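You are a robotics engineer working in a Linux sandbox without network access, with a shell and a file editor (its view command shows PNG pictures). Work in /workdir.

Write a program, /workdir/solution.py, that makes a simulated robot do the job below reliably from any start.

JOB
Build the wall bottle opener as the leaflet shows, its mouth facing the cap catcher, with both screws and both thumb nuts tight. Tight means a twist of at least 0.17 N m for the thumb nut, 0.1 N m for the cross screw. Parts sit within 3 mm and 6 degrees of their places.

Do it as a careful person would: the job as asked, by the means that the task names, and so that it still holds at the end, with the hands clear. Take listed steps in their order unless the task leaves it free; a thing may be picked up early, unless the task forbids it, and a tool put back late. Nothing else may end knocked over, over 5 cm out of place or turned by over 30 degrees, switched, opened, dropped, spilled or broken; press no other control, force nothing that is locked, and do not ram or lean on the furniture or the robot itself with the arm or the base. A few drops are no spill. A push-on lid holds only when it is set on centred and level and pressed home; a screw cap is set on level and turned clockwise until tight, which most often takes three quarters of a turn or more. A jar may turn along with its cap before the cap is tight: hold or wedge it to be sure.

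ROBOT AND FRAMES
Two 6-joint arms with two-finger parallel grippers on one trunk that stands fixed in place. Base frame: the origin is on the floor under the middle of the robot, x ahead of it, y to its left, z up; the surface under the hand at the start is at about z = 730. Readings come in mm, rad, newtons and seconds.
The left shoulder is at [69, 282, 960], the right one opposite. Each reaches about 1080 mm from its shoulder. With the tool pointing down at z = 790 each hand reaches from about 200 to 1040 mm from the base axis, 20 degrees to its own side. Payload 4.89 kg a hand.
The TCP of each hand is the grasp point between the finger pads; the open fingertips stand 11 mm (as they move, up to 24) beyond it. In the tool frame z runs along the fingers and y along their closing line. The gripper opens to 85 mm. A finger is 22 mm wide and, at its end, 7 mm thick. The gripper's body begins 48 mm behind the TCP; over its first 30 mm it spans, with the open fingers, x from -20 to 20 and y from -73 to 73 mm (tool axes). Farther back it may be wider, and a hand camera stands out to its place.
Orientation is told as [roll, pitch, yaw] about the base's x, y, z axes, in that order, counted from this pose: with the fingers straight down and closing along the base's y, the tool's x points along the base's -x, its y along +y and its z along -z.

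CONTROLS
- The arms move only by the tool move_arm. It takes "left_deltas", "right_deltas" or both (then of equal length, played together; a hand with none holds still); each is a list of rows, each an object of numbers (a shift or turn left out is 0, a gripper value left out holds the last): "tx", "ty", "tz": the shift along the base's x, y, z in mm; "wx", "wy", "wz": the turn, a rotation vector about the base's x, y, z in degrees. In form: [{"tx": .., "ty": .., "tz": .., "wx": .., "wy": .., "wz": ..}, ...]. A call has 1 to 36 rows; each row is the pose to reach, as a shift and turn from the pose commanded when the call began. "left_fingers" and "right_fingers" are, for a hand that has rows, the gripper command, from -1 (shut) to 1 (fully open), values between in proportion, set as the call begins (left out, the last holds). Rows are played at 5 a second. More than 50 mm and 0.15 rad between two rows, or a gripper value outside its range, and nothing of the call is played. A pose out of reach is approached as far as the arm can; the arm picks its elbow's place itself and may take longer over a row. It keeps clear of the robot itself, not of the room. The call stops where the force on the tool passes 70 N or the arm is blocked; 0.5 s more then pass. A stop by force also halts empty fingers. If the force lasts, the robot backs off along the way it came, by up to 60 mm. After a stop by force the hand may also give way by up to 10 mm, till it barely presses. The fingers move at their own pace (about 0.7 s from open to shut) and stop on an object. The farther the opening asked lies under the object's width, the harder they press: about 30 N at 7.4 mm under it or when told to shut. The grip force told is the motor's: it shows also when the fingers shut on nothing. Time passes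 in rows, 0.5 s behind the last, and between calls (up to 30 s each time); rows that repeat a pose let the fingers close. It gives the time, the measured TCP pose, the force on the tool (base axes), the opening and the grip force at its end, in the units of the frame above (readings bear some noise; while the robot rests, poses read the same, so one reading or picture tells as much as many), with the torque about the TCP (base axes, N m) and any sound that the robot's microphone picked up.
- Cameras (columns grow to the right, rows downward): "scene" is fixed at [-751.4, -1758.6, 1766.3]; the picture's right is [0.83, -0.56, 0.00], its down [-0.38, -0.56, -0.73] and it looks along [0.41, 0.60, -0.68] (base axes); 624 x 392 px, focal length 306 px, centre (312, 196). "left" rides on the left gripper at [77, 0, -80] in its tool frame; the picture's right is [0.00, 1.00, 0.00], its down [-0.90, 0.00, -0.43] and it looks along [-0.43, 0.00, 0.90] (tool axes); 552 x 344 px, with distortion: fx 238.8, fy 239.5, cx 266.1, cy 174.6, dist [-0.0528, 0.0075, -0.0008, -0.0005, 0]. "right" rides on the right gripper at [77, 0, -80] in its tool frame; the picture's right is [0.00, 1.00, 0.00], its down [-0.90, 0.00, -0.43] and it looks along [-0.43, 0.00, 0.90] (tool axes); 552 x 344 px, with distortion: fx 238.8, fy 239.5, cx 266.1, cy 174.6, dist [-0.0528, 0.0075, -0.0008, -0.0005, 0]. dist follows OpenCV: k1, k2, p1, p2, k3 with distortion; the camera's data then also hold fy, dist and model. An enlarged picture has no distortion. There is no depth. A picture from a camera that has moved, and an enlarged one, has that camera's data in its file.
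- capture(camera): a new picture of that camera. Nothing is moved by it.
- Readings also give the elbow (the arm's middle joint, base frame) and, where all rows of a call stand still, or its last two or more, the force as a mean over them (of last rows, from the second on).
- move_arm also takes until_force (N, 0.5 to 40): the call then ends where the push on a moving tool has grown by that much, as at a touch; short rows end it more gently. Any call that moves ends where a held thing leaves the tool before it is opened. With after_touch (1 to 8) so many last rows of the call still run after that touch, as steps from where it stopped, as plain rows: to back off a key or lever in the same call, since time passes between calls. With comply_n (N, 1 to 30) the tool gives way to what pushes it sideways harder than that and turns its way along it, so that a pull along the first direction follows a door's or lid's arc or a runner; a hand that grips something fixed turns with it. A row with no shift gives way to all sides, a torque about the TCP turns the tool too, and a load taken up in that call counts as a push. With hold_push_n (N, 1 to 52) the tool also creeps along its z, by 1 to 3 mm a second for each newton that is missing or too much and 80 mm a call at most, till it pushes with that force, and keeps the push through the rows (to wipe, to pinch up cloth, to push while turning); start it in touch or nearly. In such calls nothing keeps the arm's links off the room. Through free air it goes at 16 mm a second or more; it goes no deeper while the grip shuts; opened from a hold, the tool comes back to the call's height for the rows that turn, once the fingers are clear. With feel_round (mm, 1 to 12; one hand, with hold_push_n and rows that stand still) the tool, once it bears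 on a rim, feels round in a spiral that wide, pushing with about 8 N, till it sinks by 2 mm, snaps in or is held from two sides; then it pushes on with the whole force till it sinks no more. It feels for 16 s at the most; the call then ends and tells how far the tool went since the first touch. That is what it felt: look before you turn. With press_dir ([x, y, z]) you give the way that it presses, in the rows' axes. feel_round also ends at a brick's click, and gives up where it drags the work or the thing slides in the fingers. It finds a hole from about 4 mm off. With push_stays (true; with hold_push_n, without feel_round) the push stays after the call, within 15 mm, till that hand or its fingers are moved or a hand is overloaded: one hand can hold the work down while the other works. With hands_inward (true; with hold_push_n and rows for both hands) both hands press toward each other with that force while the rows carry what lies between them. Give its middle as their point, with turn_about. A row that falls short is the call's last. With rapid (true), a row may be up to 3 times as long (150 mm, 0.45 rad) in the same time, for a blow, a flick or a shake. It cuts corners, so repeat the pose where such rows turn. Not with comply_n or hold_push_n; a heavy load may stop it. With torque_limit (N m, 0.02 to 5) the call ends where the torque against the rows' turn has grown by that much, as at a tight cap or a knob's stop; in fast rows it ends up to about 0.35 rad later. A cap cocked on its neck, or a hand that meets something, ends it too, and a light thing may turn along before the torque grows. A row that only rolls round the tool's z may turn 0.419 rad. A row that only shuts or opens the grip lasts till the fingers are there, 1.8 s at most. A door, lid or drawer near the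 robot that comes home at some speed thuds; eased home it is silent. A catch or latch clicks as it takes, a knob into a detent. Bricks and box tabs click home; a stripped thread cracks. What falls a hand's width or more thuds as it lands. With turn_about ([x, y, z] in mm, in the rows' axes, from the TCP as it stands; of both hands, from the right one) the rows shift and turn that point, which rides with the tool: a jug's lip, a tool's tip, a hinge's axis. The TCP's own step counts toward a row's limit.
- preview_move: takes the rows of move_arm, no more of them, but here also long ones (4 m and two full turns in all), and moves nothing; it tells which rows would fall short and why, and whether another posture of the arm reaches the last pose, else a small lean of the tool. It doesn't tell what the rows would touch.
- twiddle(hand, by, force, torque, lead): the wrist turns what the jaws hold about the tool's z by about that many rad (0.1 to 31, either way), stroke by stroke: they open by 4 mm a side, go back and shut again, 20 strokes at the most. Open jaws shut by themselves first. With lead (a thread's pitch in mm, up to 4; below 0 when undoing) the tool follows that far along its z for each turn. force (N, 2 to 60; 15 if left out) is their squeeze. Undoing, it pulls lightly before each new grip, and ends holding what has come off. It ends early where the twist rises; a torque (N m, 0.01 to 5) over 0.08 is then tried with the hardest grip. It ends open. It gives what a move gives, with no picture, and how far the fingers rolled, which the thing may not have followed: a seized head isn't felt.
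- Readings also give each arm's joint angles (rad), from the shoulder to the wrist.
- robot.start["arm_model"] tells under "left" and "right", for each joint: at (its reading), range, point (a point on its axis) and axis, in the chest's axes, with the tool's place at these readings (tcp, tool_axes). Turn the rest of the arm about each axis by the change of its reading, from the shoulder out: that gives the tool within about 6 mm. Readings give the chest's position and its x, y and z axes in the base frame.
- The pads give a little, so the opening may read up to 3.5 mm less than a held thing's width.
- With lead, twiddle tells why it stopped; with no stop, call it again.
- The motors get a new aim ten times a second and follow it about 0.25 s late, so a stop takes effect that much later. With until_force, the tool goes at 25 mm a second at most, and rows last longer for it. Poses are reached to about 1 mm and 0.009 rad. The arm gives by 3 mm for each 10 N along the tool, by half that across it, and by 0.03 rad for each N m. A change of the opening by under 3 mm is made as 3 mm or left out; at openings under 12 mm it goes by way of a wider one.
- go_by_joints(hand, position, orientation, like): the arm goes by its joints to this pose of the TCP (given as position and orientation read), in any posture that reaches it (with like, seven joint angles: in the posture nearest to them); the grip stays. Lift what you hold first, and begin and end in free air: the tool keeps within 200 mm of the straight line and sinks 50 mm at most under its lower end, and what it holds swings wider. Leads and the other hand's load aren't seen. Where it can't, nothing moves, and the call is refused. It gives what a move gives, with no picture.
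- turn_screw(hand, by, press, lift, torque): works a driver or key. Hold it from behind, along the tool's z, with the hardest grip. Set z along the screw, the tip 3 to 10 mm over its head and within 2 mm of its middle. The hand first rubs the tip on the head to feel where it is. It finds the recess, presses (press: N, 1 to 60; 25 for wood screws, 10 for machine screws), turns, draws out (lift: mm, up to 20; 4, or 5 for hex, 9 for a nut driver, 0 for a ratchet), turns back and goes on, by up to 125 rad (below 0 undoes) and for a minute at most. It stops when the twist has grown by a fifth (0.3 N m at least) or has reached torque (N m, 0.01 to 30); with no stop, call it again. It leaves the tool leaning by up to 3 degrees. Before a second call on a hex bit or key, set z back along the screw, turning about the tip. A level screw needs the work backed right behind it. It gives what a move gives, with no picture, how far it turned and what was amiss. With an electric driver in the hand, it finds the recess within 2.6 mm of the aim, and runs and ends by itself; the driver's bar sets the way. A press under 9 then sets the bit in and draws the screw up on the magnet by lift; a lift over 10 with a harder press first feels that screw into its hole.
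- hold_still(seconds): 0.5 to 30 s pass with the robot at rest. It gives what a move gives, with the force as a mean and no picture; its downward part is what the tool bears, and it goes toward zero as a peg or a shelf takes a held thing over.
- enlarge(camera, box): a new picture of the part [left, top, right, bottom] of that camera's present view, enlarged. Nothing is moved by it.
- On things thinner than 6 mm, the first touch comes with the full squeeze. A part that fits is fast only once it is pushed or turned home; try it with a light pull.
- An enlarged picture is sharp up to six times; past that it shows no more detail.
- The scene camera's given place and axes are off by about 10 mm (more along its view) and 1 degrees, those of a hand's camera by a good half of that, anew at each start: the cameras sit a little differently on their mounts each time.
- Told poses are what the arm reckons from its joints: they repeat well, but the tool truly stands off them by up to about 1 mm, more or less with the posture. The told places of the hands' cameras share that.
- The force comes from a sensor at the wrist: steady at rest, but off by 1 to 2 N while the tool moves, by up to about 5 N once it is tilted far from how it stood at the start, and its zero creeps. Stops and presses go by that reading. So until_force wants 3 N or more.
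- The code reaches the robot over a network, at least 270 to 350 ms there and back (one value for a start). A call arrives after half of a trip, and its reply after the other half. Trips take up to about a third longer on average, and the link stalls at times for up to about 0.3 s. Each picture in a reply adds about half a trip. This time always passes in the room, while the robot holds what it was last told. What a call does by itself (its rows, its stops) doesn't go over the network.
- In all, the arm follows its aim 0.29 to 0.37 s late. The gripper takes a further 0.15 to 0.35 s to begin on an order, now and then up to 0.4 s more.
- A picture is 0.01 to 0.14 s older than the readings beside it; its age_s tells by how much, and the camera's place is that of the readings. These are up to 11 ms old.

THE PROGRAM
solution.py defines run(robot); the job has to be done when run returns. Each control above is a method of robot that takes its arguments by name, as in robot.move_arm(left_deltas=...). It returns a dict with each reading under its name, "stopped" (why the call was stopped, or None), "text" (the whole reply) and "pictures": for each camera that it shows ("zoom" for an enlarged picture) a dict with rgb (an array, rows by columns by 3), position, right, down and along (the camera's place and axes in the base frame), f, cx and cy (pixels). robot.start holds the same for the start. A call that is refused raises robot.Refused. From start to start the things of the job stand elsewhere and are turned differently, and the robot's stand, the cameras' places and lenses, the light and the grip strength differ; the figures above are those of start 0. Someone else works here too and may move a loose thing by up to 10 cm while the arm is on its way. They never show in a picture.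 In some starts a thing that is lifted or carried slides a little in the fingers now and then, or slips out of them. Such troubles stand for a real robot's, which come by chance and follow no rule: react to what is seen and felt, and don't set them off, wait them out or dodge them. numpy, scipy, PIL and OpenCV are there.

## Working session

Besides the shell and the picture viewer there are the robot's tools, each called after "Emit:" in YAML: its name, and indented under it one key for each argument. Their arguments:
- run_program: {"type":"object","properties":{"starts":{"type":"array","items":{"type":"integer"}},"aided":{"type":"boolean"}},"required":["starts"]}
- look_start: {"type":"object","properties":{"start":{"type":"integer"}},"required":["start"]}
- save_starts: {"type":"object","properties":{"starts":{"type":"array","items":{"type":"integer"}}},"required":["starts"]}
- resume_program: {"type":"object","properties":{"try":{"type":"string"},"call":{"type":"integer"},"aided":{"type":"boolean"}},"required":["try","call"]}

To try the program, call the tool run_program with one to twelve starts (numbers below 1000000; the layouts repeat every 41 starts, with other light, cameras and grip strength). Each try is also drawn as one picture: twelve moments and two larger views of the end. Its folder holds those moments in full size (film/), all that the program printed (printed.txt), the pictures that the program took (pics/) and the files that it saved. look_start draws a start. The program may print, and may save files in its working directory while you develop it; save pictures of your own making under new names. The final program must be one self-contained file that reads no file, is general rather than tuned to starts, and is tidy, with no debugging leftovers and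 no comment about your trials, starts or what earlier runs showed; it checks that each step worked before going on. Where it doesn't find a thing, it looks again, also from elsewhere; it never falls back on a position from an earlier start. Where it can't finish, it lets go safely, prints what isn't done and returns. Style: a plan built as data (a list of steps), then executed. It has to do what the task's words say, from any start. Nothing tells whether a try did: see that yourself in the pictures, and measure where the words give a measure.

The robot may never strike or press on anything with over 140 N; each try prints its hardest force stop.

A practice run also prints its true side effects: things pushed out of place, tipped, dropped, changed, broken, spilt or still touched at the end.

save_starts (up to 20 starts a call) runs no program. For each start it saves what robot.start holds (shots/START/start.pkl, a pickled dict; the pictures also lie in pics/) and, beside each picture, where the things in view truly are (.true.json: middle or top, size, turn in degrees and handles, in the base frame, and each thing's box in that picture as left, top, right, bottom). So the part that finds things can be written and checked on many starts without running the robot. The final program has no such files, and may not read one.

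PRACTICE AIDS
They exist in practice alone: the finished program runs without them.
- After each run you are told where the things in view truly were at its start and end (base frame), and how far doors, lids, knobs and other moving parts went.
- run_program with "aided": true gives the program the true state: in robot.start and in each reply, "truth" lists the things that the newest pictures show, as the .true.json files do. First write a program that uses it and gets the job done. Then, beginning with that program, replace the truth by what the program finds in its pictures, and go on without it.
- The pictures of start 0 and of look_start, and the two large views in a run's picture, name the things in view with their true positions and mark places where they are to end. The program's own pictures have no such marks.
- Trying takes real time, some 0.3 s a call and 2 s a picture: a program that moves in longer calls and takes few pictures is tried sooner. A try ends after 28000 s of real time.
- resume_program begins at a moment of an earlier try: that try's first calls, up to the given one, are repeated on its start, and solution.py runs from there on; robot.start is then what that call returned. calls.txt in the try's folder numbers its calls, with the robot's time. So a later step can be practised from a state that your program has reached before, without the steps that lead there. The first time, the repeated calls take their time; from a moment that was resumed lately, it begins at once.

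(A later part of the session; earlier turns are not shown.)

View /workdir/pics/a.png

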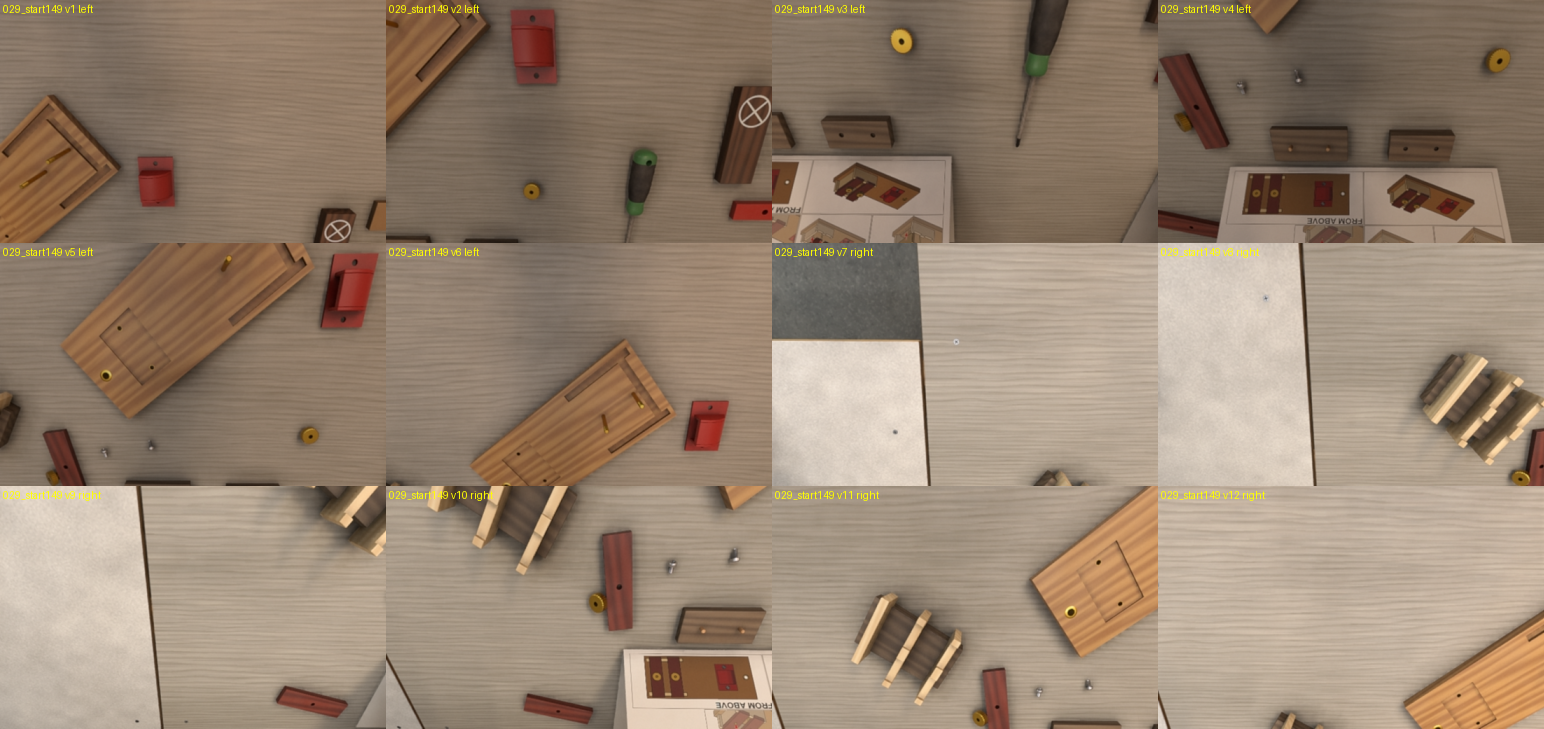

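```bash
cd /workdir && wc -l src/*.py && grep -n "0, y, 8" -B25 -A25 src/d_parts.py
```

```text
   100 src/a_core.py
   176 src/b_arm.py
   335 src/c_view.py
   301 src/d_parts.py
   185 src/e_plan.py
   125 src/f_find.py
   650 src/g_bench.py
   484 src/h_jobs.py
    81 src/i_run.py
  2437 total
233-
234-BOARD = Kind("backboard", board_shape(), upright(
235-    block(both(150), both(65), (0, BOARD_TOP)), *[block((x - 3, x + 3), both(3), (0, STUD_TOP)) for x in STUDS_X]),
236-    [box_coat("oak", upright(block(both(150), both(65), (0, BOARD_TOP))), 18)])
237-OPENER = Kind("opener", opener_shape(),
238-              upright(block(both(26), both(40), (0, FLANGE)), block((-23, 22), both(HOOD_Y), (0, 22)),
239-                      block((-11, 22), both(HOOD_Y), (0, 32))), "red",
240-              pinches((4, 0, 20), Y, -Z, 2 * HOOD_Y, LEANS, [(0, 9)])
241-              + pinches((0, 0, 3), X, -Z, 52, LEANS[1:], [(8.5, 1)], cost=2, final=False)
242-              + pinches((0, 0, 2), X, -Z, 52, range(90, 271, 15), [(0, 8)], cost=2, final=False)
243-              + pinches((6, 0, 20), Y, -Z, 2 * HOOD_Y, (-60, -75, 60, 75), [(0, 6)], cost=1, final=False),
244-              rests=[Y * 0, X * 127, X * -127, Y * 180, Y * 98], topples=[X * 60, X * -60], weight=2.8)
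245-SIDE = Kind("side panel", side_shape(),
246-            upright(block(both(5), both(52), (0, 50)),
247-                    *[block(both(5), y, (0, 56)) for y in ((-52, -43.5), both(8.5), (43.5, 52))]), "maple",
248-            pinches((0, 0, 35), X, -Z, 10, LEANS[:3], [(0, 12)])
249-            + pinches((0, 0, 41), X, -Z, 10, LEANS, [(0, 11)], cost=0.4)
250-            + all_round(SIDE_SIZE, X, -Z, 1) + by_the_edges(SIDE_SIZE, Z, X, [0], 0)
251-            + by_the_edges(vec(10, 104, 50), Z, X, [-26, 26], 0.5),
252-            half_turns(Z * 28, Z), [Y * 0, Y * 90, X * 90])
253-BOTTOM = Kind("bottom panel", plain_shape(*BOTTOM_SIZE), upright(block(both(5), both(46.5), (0, 49))), "maple",
254-              [grip for y in (-28, 28) for grip in pinches((0, y, 35), X, -Z, 10, LEANS, [(0, 11)])]
255-              + all_round(BOTTOM_SIZE, X, -Z, 1) + by_the_edges(BOTTOM_SIZE, Z, X, [0, -25, 25], 0),
256-              half_turns(Z * 24.5, X, Y, Z), [Y * 0, Y * 90, X * 90])
257-SLAT = Kind("slat", plain_shape(*SLAT_SIZE, hole=7), upright(block(both(17), both(61), (0, 12))), "redwood",
258:            [grip for y in (0, -30, 30) for grip in pinches((0, y, 8), X, -Z, 34, spots=[(0, 4.5)], cost=abs(y) / 30)]
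259-            + by_the_edges(SLAT_SIZE, X, Z, [0, -25, 25, -48, 48], 0.5) + all_round(SLAT_SIZE, Z, X, 1),
260-            half_turns(Z * 6, X, Y, Z), [Y * 0, Y * 90, X * 90])
261-SCREW = Kind("screw", SCREW_SHAPE, disc(3, (0, 11)) + disc(5.45, (SCREW_SHANK, SCREW_LENGTH)),
262-             [round_coat("steel", SCREW_SHAPE, 2)],
263-             pinches((0, 0, SCREW_HEAD), Y, -Z, 10.9, (14,), [(-7.2, 2.8)])
264-             + pinches((0, 0, SCREW_HEAD), Y, -Z, 10.9, (SCREW_TILT,), [(0, 4.3)], final=False)
265-             + pinches((0, 0, SCREW_HEAD), Y, -Z, 10.9, (30, 45, 60), [(-7.5, 3)], final=False)
266-             + pinches((0, 0, SCREW_HEAD), Y, -Z, 10.9, (90, 105, 118), [(7.5, 3)], final=False)
267-             + pinches((0, 0, SCREW_HEAD + 0.6), Y, -Z, 10.9, (135, 150), [(9, 1.2)], cost=1, final=False)
268-             + pinches((0, 0, 2.8), Y, -Z, 5.6, (120, 135, 150, 180), [(6, 3)], cost=1, final=False)
269-             + pinches((0, 0, 7.8), turn(Y * -SCREW_TILT) @ X, turn(Y * -SCREW_TILT) @ -Z, 15.7, LEANS, [(7.5, 2)],
270-                       cost=4, final=False),
271-             SPINS, [Y * SCREW_TILT, Y * 180], topples=[Y * 110], perches=[Y * 0])
272-NUT = Kind("thumb nut", NUT_SHAPE, disc(6.5, (0, 5)) + disc(12.5, (5, 15)), [round_coat("brass", NUT_SHAPE, 4)],
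273-           pinches((0, 0, 10), Y, -Z, 25, spots=[(0, 5)])
274-           + pinches((0, 0, 10), Y, -Z, 25, range(15, 181, 15), [(0, 4), (-7, 3), (7, 3)], cost=0.3, final=False)
275-           + pinches((0, 0, 7), Y, -Z, 25, range(105, 151, 15), [(-3, 2.5), (-7, 2.5)], cost=0.6, final=False)
276-           + [grip for skew in (-22, -11, 11, 22) for lean in (60, 75, 90, 105) for way in [turn(Y * lean) @ -Z]
277-              for grip in pinches((0, 0, 10), turn(way * skew) @ Y, way, 26, spots=[(0, 4), (-7, 3), (7, 3)],
278-                                  cost=2 + abs(skew) / 11, final=False)],
279-           SPINS, [Y * 0, Y * 90, Y * 180, Y * 41])
280-DRIVER_COLLAR = pinches((0, 0, 113), Y, -Z, 27, (90, 75, 105), [(0, 6)])
281-DRIVER_BUTT = pinches((0, 0, 180), Y, -Z, 32.6, spots=[(0, 19)])
282-DRIVER = Kind("screwdriver", DRIVER_SHAPE, disc(3, (0, 98)) + disc(12.5, (98, 130)) + disc(16.3, (130, 204)),
283-              [round_coat("green", DRIVER_SHAPE, 8, (98, 123), (187, 204)),
```

```bash
cd /workdir && cat src/g_bench.py
```

```text
# ---------------------------------------------------------------------------------------------------------------------
# The bench: where things are, and how the hands move over them, look at them, take them and put them down
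# ---------------------------------------------------------------------------------------------------------------------

WORK_AREA = vec(380, -560), vec(1180, 520)
OVERVIEW = [(540, 380, 0), (720, 380, 0), (840, 380, 14), (820, 130, 14), (720, 130, 0), (540, 130, 0)]
MEETING = vec(580, 0, 940)


@dataclass
class Load:
    thing: Thing
    grip: Grip
    held: np.ndarray
    doubtful: bool = False


def level(T):
    """The same pose of a turned thing, spun about its axis till its y is level."""
    axis = T[:3, 2]
    y = unit(np.cross(Z, axis)) if abs(axis[2]) < 0.9999 else unit(np.cross(axis, X))
    return pose(T[:3, 3], np.column_stack([np.cross(y, axis), y, axis]))


def spun(kind, T, angle):
    """A pose turned about the vertical through the thing's middle."""
    middle = apply(T, kind.middle)
    return pose(middle, turn(Z * angle)) @ pose(-middle) @ T


def nearest_twin(kind, T, goal):
    """The pose that is the same as the goal for this kind and takes the least turn from a pose."""
    if kind.turned:
        return pose(goal[:3, 3], swing(T[:3, 2], goal[:3, 2]) @ T[:3, :3])
    return min((goal @ twin for twin in kind.twins), key=lambda twin: gap(twin, T)[1])


def sits_at(kind, T, goal):
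    """Whether a thing is seen to be where it belongs: each corner of it, or the middle and the axis of a turned one."""
    goal, points = nearest_twin(kind, T, goal), [kind.middle] if kind.turned else kind.corners
    off = apply(T, points) - apply(goal, points)
    return np.linalg.norm(off[:, :2], axis=1).max() < 3 and np.abs(off[:, 2]).max() < 3.4 and gap(T, goal)[1] < 20


def slips(axis, *amounts):
    """Nudges along one of the six ways to move, each amount in both directions."""
    return [np.eye(6)[axis] * amount * sign for amount in amounts for sign in (1, -1)]


class Bench:
    def __init__(self, robot):
        self.robot = robot
        self.hands = left, right = Hand(robot, "left"), Hand(robot, "right")
        left.mate, right.mate = right, left
        self.things, self.shunned = [], []
        self.surveyed, self.upset, self.stuck = False, False, False

    def all(self, kind):
        return [thing for thing in self.things if thing.kind is kind]

    @property
    def board(self):
        return self.all(BOARD)[0]

    @property
    def empty_hands(self):
        return [hand for hand in self.hands if not hand.load]

    def fitted(self, kind, place):
        return next((thing for thing in self.all(kind)
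                     if thing.place is not None and np.allclose(thing.place[:2, 3], place[:2, 3])), None)

    def holder(self, kind):
        return next((hand for hand in self.hands if hand.load and hand.load.thing.kind is kind), None)

    def update(self):
        """What is fitted goes with the board, and what is held with its hand."""
        for thing in self.things:
            if thing.place is not None:
                thing.pose = self.board.pose @ thing.place
        for hand in self.hands:
            if hand.load:
                hand.load.thing.pose = hand.pose @ hand.load.held

    def standing(self, *without):
        """What is known to stand on the table."""
        self.update()
        without += tuple(hand.load.thing for hand in self.hands if hand.load)
        return [thing for thing in self.things if thing not in without and not thing.lost
                and not (thing.place is not None and self.board in without)]

    def relief(self, *without):
        return Relief(self.standing(*without))

    # Moving about

    def lift_for(self, hand, poses, relief, opening, cruise=36.0):
        """How much higher than each pose the hand and its load have to be to pass over everything that is known, and at
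        a cruising height over the table."""
        poses = np.array(poses)
        spans = sorted((hand.opening, hand.opening if opening is None else opening))
        room = relief.room(hand, poses, *spans, margin=8) - 12
        lowest = poses[:, 2, 3] + 24 * poses[:, 2, 2] - 11
        if hand.load:
            points = carried(poses @ hand.load.held, hand.load.thing.kind.skin)
            room = np.minimum(room, relief.above(points, 8) - (12 if hand.load.grip in DRIVER_BUTT else 22))
            lowest = np.minimum(lowest, points[..., 2].min(1))
        return -np.minimum(room, lowest - TABLE - cruise)

    def travel(self, hand, goal, opening=None):
        """Goes to a pose while the other hand waits aside. A pose that is not reached is shunned from then on."""
        self.park(hand.mate)
        self.shunned.append(goal)
        self.cross(hand, goal, opening)
        self.shunned.pop()

    def park(self, hand):
        rest = pose((400, 600 * hand.sign, 1000), tool_axes())
        if gap(hand.aim, rest)[0] > 10:
            self.cross(hand, rest)

    def cross(self, hand, goal, opening=None):
        """Goes up, across and down to a pose, if need be by way of a point nearer to the shoulder."""
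        relief, start = self.relief(), hand.aim
        middle = (start[:3, 3] + goal[:3, 3]) / 2
        toward_base = unit((hand.base - middle) * vec(1, 1, 0))
        detours = [middle + toward_base * distance + Z * 40 for distance in (0, 100, 200, -100)]
        for via in [[]] + [[pose(p, tool_axes(hand.heading(p)))] for p in detours]:
            stages = [start] + via + [goal]
            line = np.array([start] + [T for a, b in zip(stages, stages[1:]) for T in hand.between(a, b, 9, 2)])
            away = np.min([np.linalg.norm(line[:, :2, 3] - end[:2, 3], axis=1) for end in (start, goal)], axis=0)
            lift = self.lift_for(hand, line, relief, opening, np.clip(away - 10, 36, 100))
            floor = ndimage.maximum_filter1d((line[:, 2, 3] + lift) * (lift > 0), 9)
            floor = np.minimum(np.maximum.accumulate(floor), np.maximum.accumulate(floor[::-1])[::-1])
            line = shifted(line, np.outer(np.maximum(floor - line[:, 2, 3], 0), Z))
            if hand.reaches(line, -3).all():
                break
        else:
            raise Setback(f"the {hand.side} hand has no way there")
        corners = [line[0], *line[4:-1:4], line[-1]]
        across = [T for a, b in zip(corners, corners[1:]) for T in hand.between(a, b, 48, 8.2)]
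        rise = hand.between(start, line[0], 20) + [line[0]] if gap(start, line[0])[0] > 1 else []
        sink = [line[-1]] * 2 + hand.between(line[-1], goal, 20) if gap(goal, line[-1])[0] > 1 else []
        if rise and opening is not None:
            hand.follow(rise)
            rise = []
        hand.follow(rise + across + sink, opening)

    # Looking

    def fit(self, thing, views, slack, reaches=(5, 3, 2, 1, 0.7), start=None, about=None, sweeps=(), enough=0.85,
            shape=None, **options):
        """Fits a thing to pictures, leaving out what other things hide; the board counts with the parts on it. The
        slack counts about the base's axes through the thing's middle, unless a frame is given. Till the fit is good
        enough, each sweep tries the best so far anew with each of its nudges."""
        self.update()
        start = thing.pose if start is None else start
        middle, parts = apply(start, thing.kind.middle), []
        if thing.kind is BOARD:
            parts = [other for other in self.things if other.place is not None and not other.kind.turned]
            shape = Assembly([(BOARD, pose())] + [(part.kind, part.place) for part in parts])
        near = [other for other in self.things
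                if other not in (thing, *parts) and other.kind is not LEAFLET and not other.lost
                and np.linalg.norm(other.middle - middle) < other.kind.radius + thing.kind.radius + 80]
        for view in views:
            view.screens = [(T, [box]) for other in near for T, box in other.boxes]
            view.screens += [(hand.pose, finger_boxes(hand.opening, 3)) for hand in self.hands
                             if hand.load and hand.load.thing is thing and hand is not view.hand]
        about, shape = pose(middle) if about is None else about, shape or thing.kind.shape
        best = fit(views, shape, start, slack, reaches, about, **options)
        for sweep in sweeps:
            for change in sweep:
                if best.support < enough:
                    other = fit(views, shape, nudge(about, change) @ inv(about) @ start, slack, reaches, about)
                    best = other if other.support > best.support + 0.02 and other.count > 0.7 * best.count else best
            start = best.pose
        DEV.fit(thing, views, start, best)  # DEV
        return best

    def align(self, views):
        """Shifts each picture's camera till the board lies right in it, so that the pictures agree on what is near
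        it."""
        for view in views:
            seen = self.fit(self.board, [view], (1.5, 1.5, 1.5, 0.1, 0.1, 0.2), (3, 2, 1, 0.7, 0.5))
            if seen.support > 0.6 and seen.count > 60:
                view.frame = self.board.pose @ inv(seen.pose) @ view.frame

    def overview(self):
        """Pictures of the whole table."""
        views = []
        for hand in self.empty_hands:
            for x, y, lean in OVERVIEW:
                self.travel(hand, pose((x, y * hand.sign, 1060), tool_axes(0, lean)), MAX_OPENING)
                views.append(hand.look())
            if hand.table_colour is None:
                near = [views[-6], views[-5], views[-2], views[-1]]
                hand.table_colour = np.median([view.colours[::4, ::4] for view in near], axis=(0, 1, 2))
        return views

    def vantages(self, hand, point, span, relief):
        """Tool poses from which the camera sees a point, the best first."""
        heading, found = hand.heading(point), []
        yaws, leans = range(-135, 136, 45), (0, 15, 30, 42)
        for yaw, lean, offset, extra in itertools.product(yaws, leans, (25, -20), (0, 45, 100)):
            R = tool_axes(heading + yaw, lean, heading)
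            T = pose(point - R @ vec(offset, 0, 65 + 0.35 * span + extra), R)
            cost = lean / 20 + abs(yaw) / 150 + extra / 40 + (offset < 0) / 2
            found.append((cost + 2 * failures(T, self.shunned), T))
        poses = np.array([T for _, T in sorted(found, key=lambda pair: pair[0])])
        poses = poses[hand.reaches(poses, 5)]
        poses = poses[relief.room(hand, poses, 85, 85, margin=8) > 12]
        return sorted(poses, key=lambda T: not relief.shows(point, apply(T, CAMERA_MOUNT[:3, 3])))

    def watch(self, hand, point):
        """Has the other hand's camera see a point from the side, as square as it can to how this hand's camera sees it.
        Tells whether it can."""
        watcher, relief, options = hand.mate, self.relief(), []
        seen_along = heading_of(point - apply(hand.pose, CAMERA_MOUNT[:3, 3]))
        for aside, distance, lean in itertools.product(range(-16, 81, 16), (400, 470, 330), (25, 12, 38)):
            heading = heading_of(point - watcher.base) - watcher.sign * aside
            R = tool_axes(heading, lean, heading)
            T = pose(point - R @ apply(CAMERA_MOUNT, Z * distance), R)
            apart = np.linalg.norm(apply(T, -Z * WRIST_TO_TCP) - apply(hand.pose, -Z * WRIST_TO_TCP))
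            if apart > 260 and watcher.reaches(T, 10) and relief.room(watcher, T[None], 85, 85, margin=8)[0] > 12:
                askew = wrap(heading - seen_along - 90, 180)
                cost = (askew / 30) ** 2 + abs(lean - 25) / 13 + abs(distance - 400) / 100
                options.append((cost + 2 * failures(T, self.shunned), T))
        if not options:
            return False
        _, T = min(options, key=lambda option: option[0])
        if gap(T, watcher.aim)[0] > 40:
            self.shunned.append(T)
            self.cross(watcher, T, MAX_OPENING)
            self.shunned.pop()
        self.check_grip(hand)
        return True

    def look_at(self, point, span, thing=None):
        """Two pictures, from two sides, of a place or of a thing that is thought to be there."""
        relief = self.relief(thing)
        point = np.r_[point[:2], max(point[2], relief.at(point) + 2)]
        for hand in sorted(self.empty_hands, key=lambda hand: np.linalg.norm(point - hand.base)):
            poses = self.vantages(hand, point, span, relief)
            sights = [apply(T, CAMERA_MOUNT[:3, 3]) - point for T in poses]
            if len(poses) > 1:
                views, aside = [], (T for T, sight in zip(poses, sights) if angle_between(sight, sights[0]) > 34)
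                for T in (next(aside, poses[-1]), poses[0]):
                    self.travel(hand, T, MAX_OPENING)
                    views.append(hand.look(point, span))
                return views
        return []

    def sightings(self, thing, views, area=WORK_AREA):
        """Rough poses at which pictures from afar seem to show a thing, the likeliest first."""
        known = self.standing(thing)
        found = Search(thing.kind, views, known).guesses(Relief(known), *np.clip(area, *WORK_AREA), loose=False)
        return [guesses for guesses in found if guesses[0].fill > 0.1]

    def spot(self, thing, views):
        """Finds roughly where a thing lies in pictures of the whole table, or else counts it as lost."""
        sightings = self.sightings(thing, views)
        if sightings:
            guesses = [guess for guess in sightings[0] if guess.area >= 0.75 * sightings[0][0].area]
            guesses = [guess for guess in guesses if guess.rest == min(other.rest for other in guesses)]
            fits = [self.fit(thing, guess.views, (8, 8, 0, 0, 0, 6), (8, 5, 3, 2, 1.5, 1), guess.pose)
                    for guess in guesses]
            best, guess = max(zip(fits, guesses), key=lambda pair: pair[0].support + pair[1].area / guesses[0].area)
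            thing.pose = guess.pose if thing.kind is SCREW else best.pose
        thing.lost = not sightings

    def whereabouts(self, thing):
        """Where a thing may be: where it was, round about there, or anywhere on the table."""
        kind, last = thing.kind, thing.middle
        if not thing.lost:
            yield thing.pose
        thing.lost, reach = True, 200 + kind.radius
        views = self.look_at(np.r_[last[:2], TABLE], 300 + kind.radius)
        round_about = last[:2] - reach, last[:2] + reach
        yield from (guesses[0].pose for guesses in self.sightings(thing, views, round_about)[:3])
        yield from (guesses[0].pose for guesses in self.sightings(thing, self.overview())[:6])

    def inspect(self, thing, hints=()):
        """Finds just how a loose thing lies. Hints are further poses in which it may be."""
        tried, best = [], (0, None)
        for T in self.whereabouts(thing):
            middle = apply(T, thing.kind.middle)
            if sum(np.linalg.norm(middle - p) < 8 for p in tried) < 2:
< truncated lines 290-388 >
...r tilt in kind.topples]:
                for heading in [0] if kind.spins(tilt) else range(0, 360, 45):
                    T = kind.lying(turn(Z * heading) @ turn(tilt), *spot)
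                    stops.append((T, T if tilt is rest else kind.lying(turn(Z * heading) @ turn(rest), *spot)))
        relief = self.relief()
        return [stop for stop in stops if relief.at(apply(stop[0], kind.skin), 8).max() <= TABLE] or stops

    def take(self, hand, thing, grip, tool):
        """Picks a thing up with the tool at this pose, after a last look at it from just above."""
        kind, relief, way = thing.kind, self.relief(thing), way_in(tool)
        heights = np.arange(25, 200, 3)
        lifts = self.lift_for(hand, shifted(tool, -np.outer(heights, way)), self.relief(), MAX_OPENING)
        height = heights[np.argmax(lifts <= 0)]
        self.shunned.append(tool)
        self.travel(hand, shifted(tool, -way * height), MAX_OPENING)
        view = hand.look(thing.middle, 2 * kind.radius + 16)
        seen = self.fit(thing, [view], (3, 3, 0.2, 0, 0, 5), (4, 2.5, 1.5, 1, 0.6))
        DEV.seen("last look", thing, seen)  # DEV
        if seen.count > 15 and seen.support < 0.3 or np.linalg.norm(apply(seen.pose, kind.middle) - thing.middle) > 5:
            raise Setback(f"the {kind.name} is not where it was seen")
        change = shifted(seen.pose, Z * (thing.pose[2, 3] - seen.pose[2, 3])) @ inv(thing.pose)
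        thing.pose, tool = change @ thing.pose, change @ tool
        opening = next((span for span in (grip.width + 14, grip.width + 10)
                        if relief.room(hand, tool[None], grip.width, span, margin=3)[0] > 0), grip.width + 6)
        above = shifted(tool, -way * height)
        hand.follow(hand.between(hand.aim, above) + [above] * 3, opening)
        empty = hand.force
        hand.settle(shifted(tool, -way * (height - 10)))
        if hand.feel(way * (way @ (tool[:3, 3] - hand.pose[:3, 3])), force=5, step=5):
            if way @ (tool[:3, 3] - hand.pose[:3, 3]) > 3:
                raise Setback(f"the fingers met something above the {kind.name}")
            hand.move(shifted(hand.aim, -way))
        self.grasp(hand, thing, grip)
        thing.home = thing.pose if thing.home is None else thing.home
        foot = hand.aim
        hand.follow([shifted(foot, Z * h) for h in (2, 4, 6, 6, 6, 6)])
        DEV.log("weight", kind.name, empty - hand.force)  # DEV
        if (empty - hand.force)[2] > kind.weight + 2.8:
            hand.move(foot, step=2)
            self.let_go(hand)
            raise Setback(f"the {kind.name} is caught on something")
        self.shunned.pop()
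        hand.move(shifted(foot, Z * 25), step=10)
        self.check_load(hand)

    def grasp(self, hand, thing, grip):
        """Shuts the fingers, which centre the thing between them."""
        before = hand.opening
        hand.fingers(0)
        DEV.log("grasp", thing.kind.name, hand.side, "opening", hand.opening, "of", grip.width, "force", hand.force)  # DEV
        if abs(hand.opening + 0.5 - grip.width) > min(3.2, grip.width / 3):
            hand.fingers(before)
            raise Setback(f"the fingers missed the {thing.kind.name}")
        held = inv(hand.pose) @ thing.pose
        ideal = min((inv(twin @ grip.tool) for twin in thing.kind.twins), key=lambda T: gap(T, held)[1])
        pinched = apply(inv(ideal), vec(0, 0, fingertip(grip.width) - 6))
        R = swing(held[:3, :3] @ ideal[1, :3], Y) @ held[:3, :3]
        hand.load = Load(thing, grip, pose(apply(held, pinched) * vec(1, 0, 1) - R @ pinched, R))
        thing.place = None

    def check_grip(self, hand):
        """Makes sure that the hand still has its load."""
        if hand.opening < 2:
            hand.lose()
        if hand.opening < hand.load.grip.width - 5 and hand.load.grip not in DRIVER_BUTT:
            raise Setback(f"the {hand.load.thing.kind.name} has twisted in the fingers")
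        self.update()

    def fit_load(self, hand, views):
        """The load's pose: close to where it was, unless it fits clearly better slid or turned between the pads."""
        thing, kind, pads = hand.load.thing, hand.load.thing.kind, hand.pads
        seen = self.fit(thing, views, (0.5, 0.5, 0.3, 0.5, 1, 0.5), (1, 0.7, 0.5, 0.5), about=pads)
        slides, turns = kind.radius * vec(0.05, 0.1, 0.17, 0.25, 0.35, 0.47), (4, 8, 13, 19, 26, 34)
        sweeps = [slips(4, *turns) + slips(0, *slides) + slips(2, *slides),
                  slips(4, *turns[:3]) + slips(0, *slides[:3]) + slips(2, *slides[:3])]
        slid = self.fit(thing, views, (2, 0.5, 2, 0.7, 4, 0.7), (3, 2, 1.5, 1, 0.6, 0.5), about=pads, enough=0.8,
                        sweeps=sweeps * (seen.support < (0.6 if kind.turned else 0.8)))
        better = slid.support > seen.support + (0.18 if kind.turned else 0.1) and slid.count > 0.7 * seen.count
        return slid if better else seen

    def check_load(self, hand):
        """Finds how the load sits in the fingers. A panel shows its own hand little more than an edge, so once it seems
        to have moved the other hand looks at it too."""
        self.check_grip(hand)
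        load, thing = hand.load, hand.load.thing
        view = hand.look(thing.middle, 2 * thing.kind.radius + 10)
        seen = self.fit_load(hand, [view])
        if thing.kind in (SIDE, BOTTOM):
            load.doubtful |= seen.support < 0.65 or seen.count < 30 or max(gap(seen.pose, thing.pose)) > 2.5
        if load.doubtful and self.watch(hand, thing.middle):
            DEV.loaded(hand, seen, load.held, "alone")  # DEV
            side = hand.mate.look(thing.middle, 240)
            self.align([side])
            seen = self.fit_load(hand, [view, side])
        DEV.loaded(hand, seen, load.held)  # DEV
        load.held = inv(hand.pose) @ seen.pose
        self.update()

    def face(self, hand, poses, hardness=1.0):
        """Chooses the pose to which the load is best brought in its present grip, and the way round; None if there is
        none."""
        load, kind, relief = hand.load, hand.load.thing.kind, self.relief()
        grips = [Grip(flat(0, 0, 0, spin) @ inv(load.held), load.grip.width, 0, True)
                 for spin in ((0, 4, 7.5, 11) if kind.turned else (0,))]
        options = [(cost, tool, T) for T in poses
                   for cost, tool in zip(*holds(relief, hand, T, kind, grips, hardness, -2, self.shunned))]
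        cost, tool, T = min(options, key=lambda option: option[0])
        if np.isinf(cost):
            return None
        load.held = inv(tool) @ T
        return T

    def let_go(self, hand, spare=8.0):
        load, hand.load = hand.load, None
        load.thing.pose = hand.pose @ load.held
        hand.fingers(load.grip.width + spare)
        hand.move(shifted(hand.aim, -35 * way_in(hand.aim)), step=12)

    def lay(self, hand, wanted=None):
        """Puts the load down on the table: at the pose that is wanted if it can, or else wherever it can."""
        kind = hand.load.thing.kind
        T = None if wanted is None else self.face(hand, [wanted])
        T = self.face(hand, [T for T, _ in self.stops(kind)]) if T is None else T
        if T is None:
            T = kind.lying(tool_axes(hand.heading(MEETING)) @ hand.load.held[:3, :3], *self.free_spots(kind)[0])
        self.travel(hand, shifted(T @ inv(hand.load.held), Z * 24))
        hand.feel(-Z * 29, force=3.5, step=4)
        self.let_go(hand)

    def shove(self, thing, anchors, distance, hands=None, toward=None):
        """Shifts a thing by one of some points on it, with the fingertips behind it: toward a heading, or else
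        nearer."""
        reliefs = self.relief(), self.relief(thing)
        options = [(*rake(*reliefs, hand, thing, anchor, distance, toward), hand)
                   for anchor in anchors for hand in hands or self.hands]
        cost, start, shift, hand = min(options, key=lambda option: option[0])
        if np.isinf(cost):
            raise Setback(f"there is no way to take the {thing.kind.name}")
        DEV.log("shove", thing.kind.name, hand.side, cost, start[:3, 3], shift)  # DEV
        thing.home = thing.pose if thing.home is None else thing.home
        self.travel(hand, shifted(start, Z * 40), 0)
        if hand.feel(-Z * 40, force=4, step=5):
            hand.move(shifted(hand.aim, Z * 1.5))
        hand.feel(shift, force=14, step=5)
        thing.pose = shifted(thing.pose, (hand.pose[:3, 3] - start[:3, 3] - 5 * unit(shift)) * vec(1, 1, 0))
        hand.move(shifted(hand.aim, -4 * unit(shift)))
        hand.move(shifted(hand.aim, Z * 40), step=12)

    def fetch(self, thing, finish, goals=()):
        """Takes a thing up in a grip that suits its job, laying it down on the way if need be, and tells with which
        hand. Finish gives the job's costs for a relief. If the thing turns out to be at one of the goals, it is left
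        there."""
        kind = thing.kind
        for _ in range(7):
            self.inspect(thing, goals)
            if any(sits_at(kind, thing.pose, goal) for goal in goals):
                return None
            relief, stops = self.relief(thing), self.stops(kind)
            leg = next_leg(relief, self.hands, thing, finish(relief), stops, self.shunned)
            blocker = self.blocker(thing, leg is None)
            DEV.leg(thing, leg, blocker)  # DEV
            if blocker:
                self.move_aside(blocker)
            elif leg is None:
                self.dislodge(thing)
            else:
                self.take(leg.hand, thing, leg.grip, leg.tool)
                if leg.stop is None:
                    return leg.hand
                self.lay(leg.hand, leg.stop)
        raise Setback(f"the {kind.name} would not come into a good grip")

    def dislodge(self, thing):
        """Shifts a thing that the hands cannot get at or, if it lies against the board, pushes the board away from
        it."""
        kind, board, half = thing.kind, self.board, BOARD.corners.max(0) * vec(1, 1, 0)
        point = apply(inv(board.pose), thing.middle) * vec(1, 1, 0)
        inward = np.clip(point, -half, half) - point
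        if 0 < np.linalg.norm(inward) < kind.radius + 25 and self.can_take(thing, board):
            beside = point + np.outer((-40, 40, -70, 70), np.cross(Z, unit(inward)))
            with suppress(Setback):
                self.shove(board, apply(board.pose, np.clip(beside, -0.85 * half, 0.85 * half)), 22,
                           toward=yaw_of(board.pose) + heading_of(inward))
                return self.inspect(board)
        axis = np.eye(3)[np.ptp(kind.corners, axis=0).argmax()]
        self.shove(thing, apply(thing.pose, kind.middle + np.outer((0, -0.7, 0.7), axis) * kind.radius), 40)

    def blocker(self, thing, stuck):
        """A loose part that lies on a thing or, if the hands are stuck, one that keeps them from it."""
        top = Relief([thing])
        loose = [other for other in self.standing(thing) if other.kind.grips and other.place is None]
        for other in loose:
            if other.middle[2] > top.at(other.middle) > TABLE + 1:
                return other
        for other in loose if stuck else ():
            if (np.linalg.norm(other.middle - thing.middle) < other.kind.radius + thing.kind.radius + 60
                    and self.can_take(other) and self.can_take(thing, other) and not self.can_take(thing)):
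                return other
        return None

    def can_take(self, thing, *without):
        return np.isfinite(hold_costs(self.relief(thing, *without), self.hands, thing.pose, thing.kind)[0]).any()

    def move_aside(self, thing):
        spot = thing.kind.lying(turn(thing.kind.rests[0]), *self.free_spots(thing.kind)[0])
        self.lay(self.fetch(thing, lambda relief: hold_costs(relief, self.hands, spot, thing.kind)[0]), spot)

    def hold_out(self, giver, grips):
        """Holds a load out to the other hand, which looks at it from the side. Tells in which of some grips that hand
        is to take it, and the pose of its tool in the load's frame."""
        taker, load = giver.mate, giver.load
        thing, lengthwise = load.thing, 2 if load.grip in DRIVER_BUTT else 0
        for _ in range(3):
            options = []
            for grip, on_thing in ((grip, twin @ grip.tool) for grip in grips for twin in thing.kind.twins):
                facing = load.held @ on_thing
                down, across = unit(Z + facing[:3, 2]), unit(facing[:3, 2] - Z)
                in_tool = np.array([across, down, np.cross(across, down)])
                giving = pose(MEETING, np.column_stack([giver.sign * Y, -Z, -giver.sign * X]) @ in_tool)
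                taking = giving @ facing
                if giver.reaches(giving) and taker.reaches(taking) and abs(facing[2, 2]) < 0.35:
                    options.append((max(abs(giver.roll(giving)), abs(taker.roll(taking))), giving, grip, on_thing))
            if not options:
                break
            _, giving, grip, on_thing = min(options, key=lambda option: option[0])
            self.travel(giver, giving)
            if not self.watch(giver, apply(giving @ load.held, thing.kind.middle)):
                break
            seen = self.fit(thing, [taker.look(thing.middle, 2 * thing.kind.radius + 20)], (2, 1.5, 2, 0.7, 3, 0.7),
                            about=giver.pads, enough=0.6,
                            sweeps=[slips(4, 3, 6), slips(lengthwise, 5, 10, 15), slips(4, *range(4, 50, 4))])
            DEV.seen("side look", thing, seen)  # DEV
            if seen.support < 0.3:
                break
            swung, load.held = gap(seen.pose, thing.pose)[1], inv(giver.pose) @ seen.pose
            if swung < 15:
                self.update()
                return grip, on_thing
        raise Setback(f"the hands cannot pass the {thing.kind.name}")

    def hand_over(self, giver, grips):
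        """Passes a load in mid air to the other hand, in one of some grips, with the hands leaning toward each
        other."""
        taker, thing, back = giver.mate, giver.load.thing, pose(-Z * 85)
        grip, on_thing = self.hold_out(giver, grips)
        self.cross(taker, thing.pose @ on_thing @ back, MAX_OPENING)
        try:
            taker.move(thing.pose @ on_thing @ pose(-Z * 20), step=15)
            view = taker.look(thing.middle, 1.5 * thing.kind.radius)
            seen = self.fit(thing, [view], (1, 1, 0.3, 0.2, 0.2, 0.2), (4, 3, 2, 1, 0.7),
                            about=taker.pose @ pose(Z * 35))
            DEV.seen("hand-over", thing, seen)  # DEV
            taking = (seen.pose if seen.support > 0.3 else thing.pose) @ on_thing
            taker.move(taking, grip.width + 20, step=6)
            thing.pose = taking @ inv(on_thing)
            self.grasp(taker, thing, grip)
            giver.load = None
        finally:
            idle = taker if giver.load else giver
            idle.fingers(MAX_OPENING)
            idle.move(idle.aim @ back, step=20)
            self.park(idle)
        return taker
```

```bash
cd /workdir && sed -n 285,392p src/g_bench.py
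```

```text
        """Finds just how a loose thing lies. Hints are further poses in which it may be."""
        tried, best = [], (0, None)
        for T in self.whereabouts(thing):
            middle = apply(T, thing.kind.middle)
            if sum(np.linalg.norm(middle - p) < 8 for p in tried) < 2:
                tried.append(middle)
                best = max(best, self.recognise(thing, T, hints), key=lambda result: result[0])
                if best[0] > (0.7 if thing.kind is BOARD else 0.47):
                    break
        if best[0] < 0.35:
            raise Setback(f"the {thing.kind.name} is not to be found")
        thing.pose, thing.lost = level(best[1]) if thing.kind.turned else best[1], False

    def recognise(self, thing, rough, hints):
        """Looks closely at a thing that is thought to lie at a rough pose: how well it shows there, and in which
        pose."""
        kind, middle = thing.kind, apply(rough, thing.kind.middle)
        views = self.look_at(middle, 2 * kind.radius + 40, thing)
        if not views:
            return 0, rough
        known = self.standing(thing)
        for other in known:
            if other.place is None and np.linalg.norm(other.middle - middle) < other.kind.radius + kind.radius + 25:
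                seen = self.fit(other, views, (1.5, 1.5, 0, 0, 0, 1), (3, 2, 1, 0.7))
                other.pose = seen.pose if seen.support > 0.5 and seen.count > 30 else other.pose
                if other is self.board:
                    self.align(views)
        search, relief, reach = Search(kind, views, self.standing(thing)), Relief(known), kind.radius + 15
        guesses = sum(search.guesses(relief, middle[:2] - reach, middle[:2] + reach, loose=kind is not BOARD)[:2], [])
        most = max([guess.area for guess in guesses] + [0.2 * kind.radius ** 2])
        guesses = [guess for guess in guesses if guess.area > 0.6 * most]
        starts = [(T, True) for T in (rough, *hints) if np.linalg.norm(apply(T, kind.middle) - middle) < reach]
        for resting, count in ((True, 9), (False, 3)):
            starts += [(guess.pose, resting) for guess in guesses if (guess.rest is not None) == resting][:count]
        reaches = np.clip(kind.radius / 5, 2.5, 6) * vec(1, 0.7, 0.45, 0.3, 0.2) + 0.15

        def judge(start, resting, sweeps=()):
            slack = (4, 4, 0.5, 0, 0, 15) if resting else (4, 4, 4, 10, 10, 15)
            about = flat(*apply(start, kind.middle), yaw_of(start))
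            seen = self.fit(thing, views, slack, reaches, start, about, sweeps)
            T = shifted(seen.pose, Z * resting * (start[2, 3] - seen.pose[2, 3]))
            area, fill = search.cover(T, views)
            sunk = T[2, 3] + kind.lowest(T[:3, :3]) < TABLE - 2.5
            floats = relief.above(apply(T, kind.skin), 1) > 2.5
            merit = seen.support + 0.5 * min(area / most, 1.2) + 0.07 * resting - sunk - 0.3 * floats
            return merit, seen.support, fill, T, resting

        found = [judge(*start) for start in starts]
        *_, T, resting = max(found, key=lambda entry: entry[0])
        sweeps = [slips(0, *reaches[0] * np.arange(1, 2 + kind.radius // 45)), slips(1, reaches[0])]
        found += [judge(spun(kind, T, 180), resting), judge(T, resting, sweeps)]
        _, support, fill, T, _ = max(found, key=lambda entry: entry[0])
        DEV.recognised(self, thing, views, found, starts)  # DEV
        return support * (fill > 0.1 or support > 0.7), T

    def calibrate(self, hand, first):
        """Finds how the camera sits on its hand, from pictures of the board from several sides, and how far the hand
        stands off from the table's height or from where the first hand has seen the board."""
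        board = self.board
        middle = board.middle * vec(1, 1, 0) + Z * (TABLE + 150)
        while not hand.reaches(pose(middle + Z * 90, tool_axes(hand.heading(middle))), 10):
            middle += 10 * unit((hand.base - middle) * vec(1, 1, 0))
        heading, views = hand.heading(middle), []
        for lift, yaw, lean in ((90, 0, 0), (0, -110, 0), (0, 0, 22), (0, 110, 0)):
            T = pose(middle + Z * lift - 2 * lean * along(heading), tool_axes(heading + yaw, lean, heading))
            self.travel(hand, T, MAX_OPENING)
            views.append(hand.look(apply(board.pose, Z * BOARD_TOP), 270))
        support, T, lens_error = 0, board.pose, pose()
        for attempt in range(60):
            x, y, yaw, *shift = DICE.normal(0, 5 * (attempt > 1), 6)
            for view in views:
                view.frame = view.tool @ CAMERA_MOUNT @ pose(lens_error[:3, 3] / 2 + shift)
            seen = self.fit(board, views, (6, 6, 1.5, 0, 0, 5), (10, 8, 6, 4, 3, 2, 2, 1.5, 1, 0.7, 0.7),
                            T @ flat(x, y, TABLE - T[2, 3], yaw / 3 + 180 * (first and attempt % 4 == 1)),
                            lens_slack=(6, 6, 9, 0.7, 0.7, 0.7))
            if seen.support > support:
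                support, T, lens_error = seen.support, seen.pose, inv(views[0].tool @ CAMERA_MOUNT) @ views[0].frame
            if support > 0.9:
                break
        offset = Z * (T[2, 3] - TABLE) if first else T[:3, 3] - board.pose[:3, 3]
        DEV.log("lens", hand.side, support, attempt + 1, lens_error[:3, 3], rotvec_of(lens_error[:3, :3]), offset)  # DEV
        if support < 0.8 or np.linalg.norm(offset) > 6:
            raise Setback("the board is not where it was seen")
        hand.lens_error, hand.offset = lens_error, hand.offset + offset
        hand.pose, hand.aim, board.pose = shifted(hand.pose, -offset), shifted(hand.aim, -offset), shifted(T, -offset)

    # Taking and putting down

    def free_spots(self, kind, count=2):
        """Places on the table that both hands reach and that have the most room round them."""
        room = cv2.distanceTransform((self.relief().heights <= TABLE).astype(np.uint8), cv2.DIST_L2, 3)
        spots = [(room[tuple((vec(x, y) - MAP_CORNER).astype(int))], vec(x, y))
                 for x in range(500, 801, 20) for y in range(-340, 341, 20)]
        chosen = []
        for _, p in sorted(spots, key=lambda s: 0.1 * np.linalg.norm(s[1] - (600, 0)) - min(s[0], kind.radius + 100)):
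            if len(chosen) < count and all(np.linalg.norm(p - q) > 160 for q in chosen):
                chosen.append(p)
        return chosen

    def stops(self, kind):
        """Poses in which a thing can be let go on the table, each with the pose in which it then lies."""
        stops = []
        for spot in self.free_spots(kind):
            for tilt, rest in [(rest, rest) for rest in kind.rests] + [(tilt, kind.rests[0]) for tilt in kind.topples]:
                for heading in [0] if kind.spins(tilt) else range(0, 360, 45):
                    T = kind.lying(turn(Z * heading) @ turn(tilt), *spot)
                    stops.append((T, T if tilt is rest else kind.lying(turn(Z * heading) @ turn(rest), *spot)))
        relief = self.relief()
```

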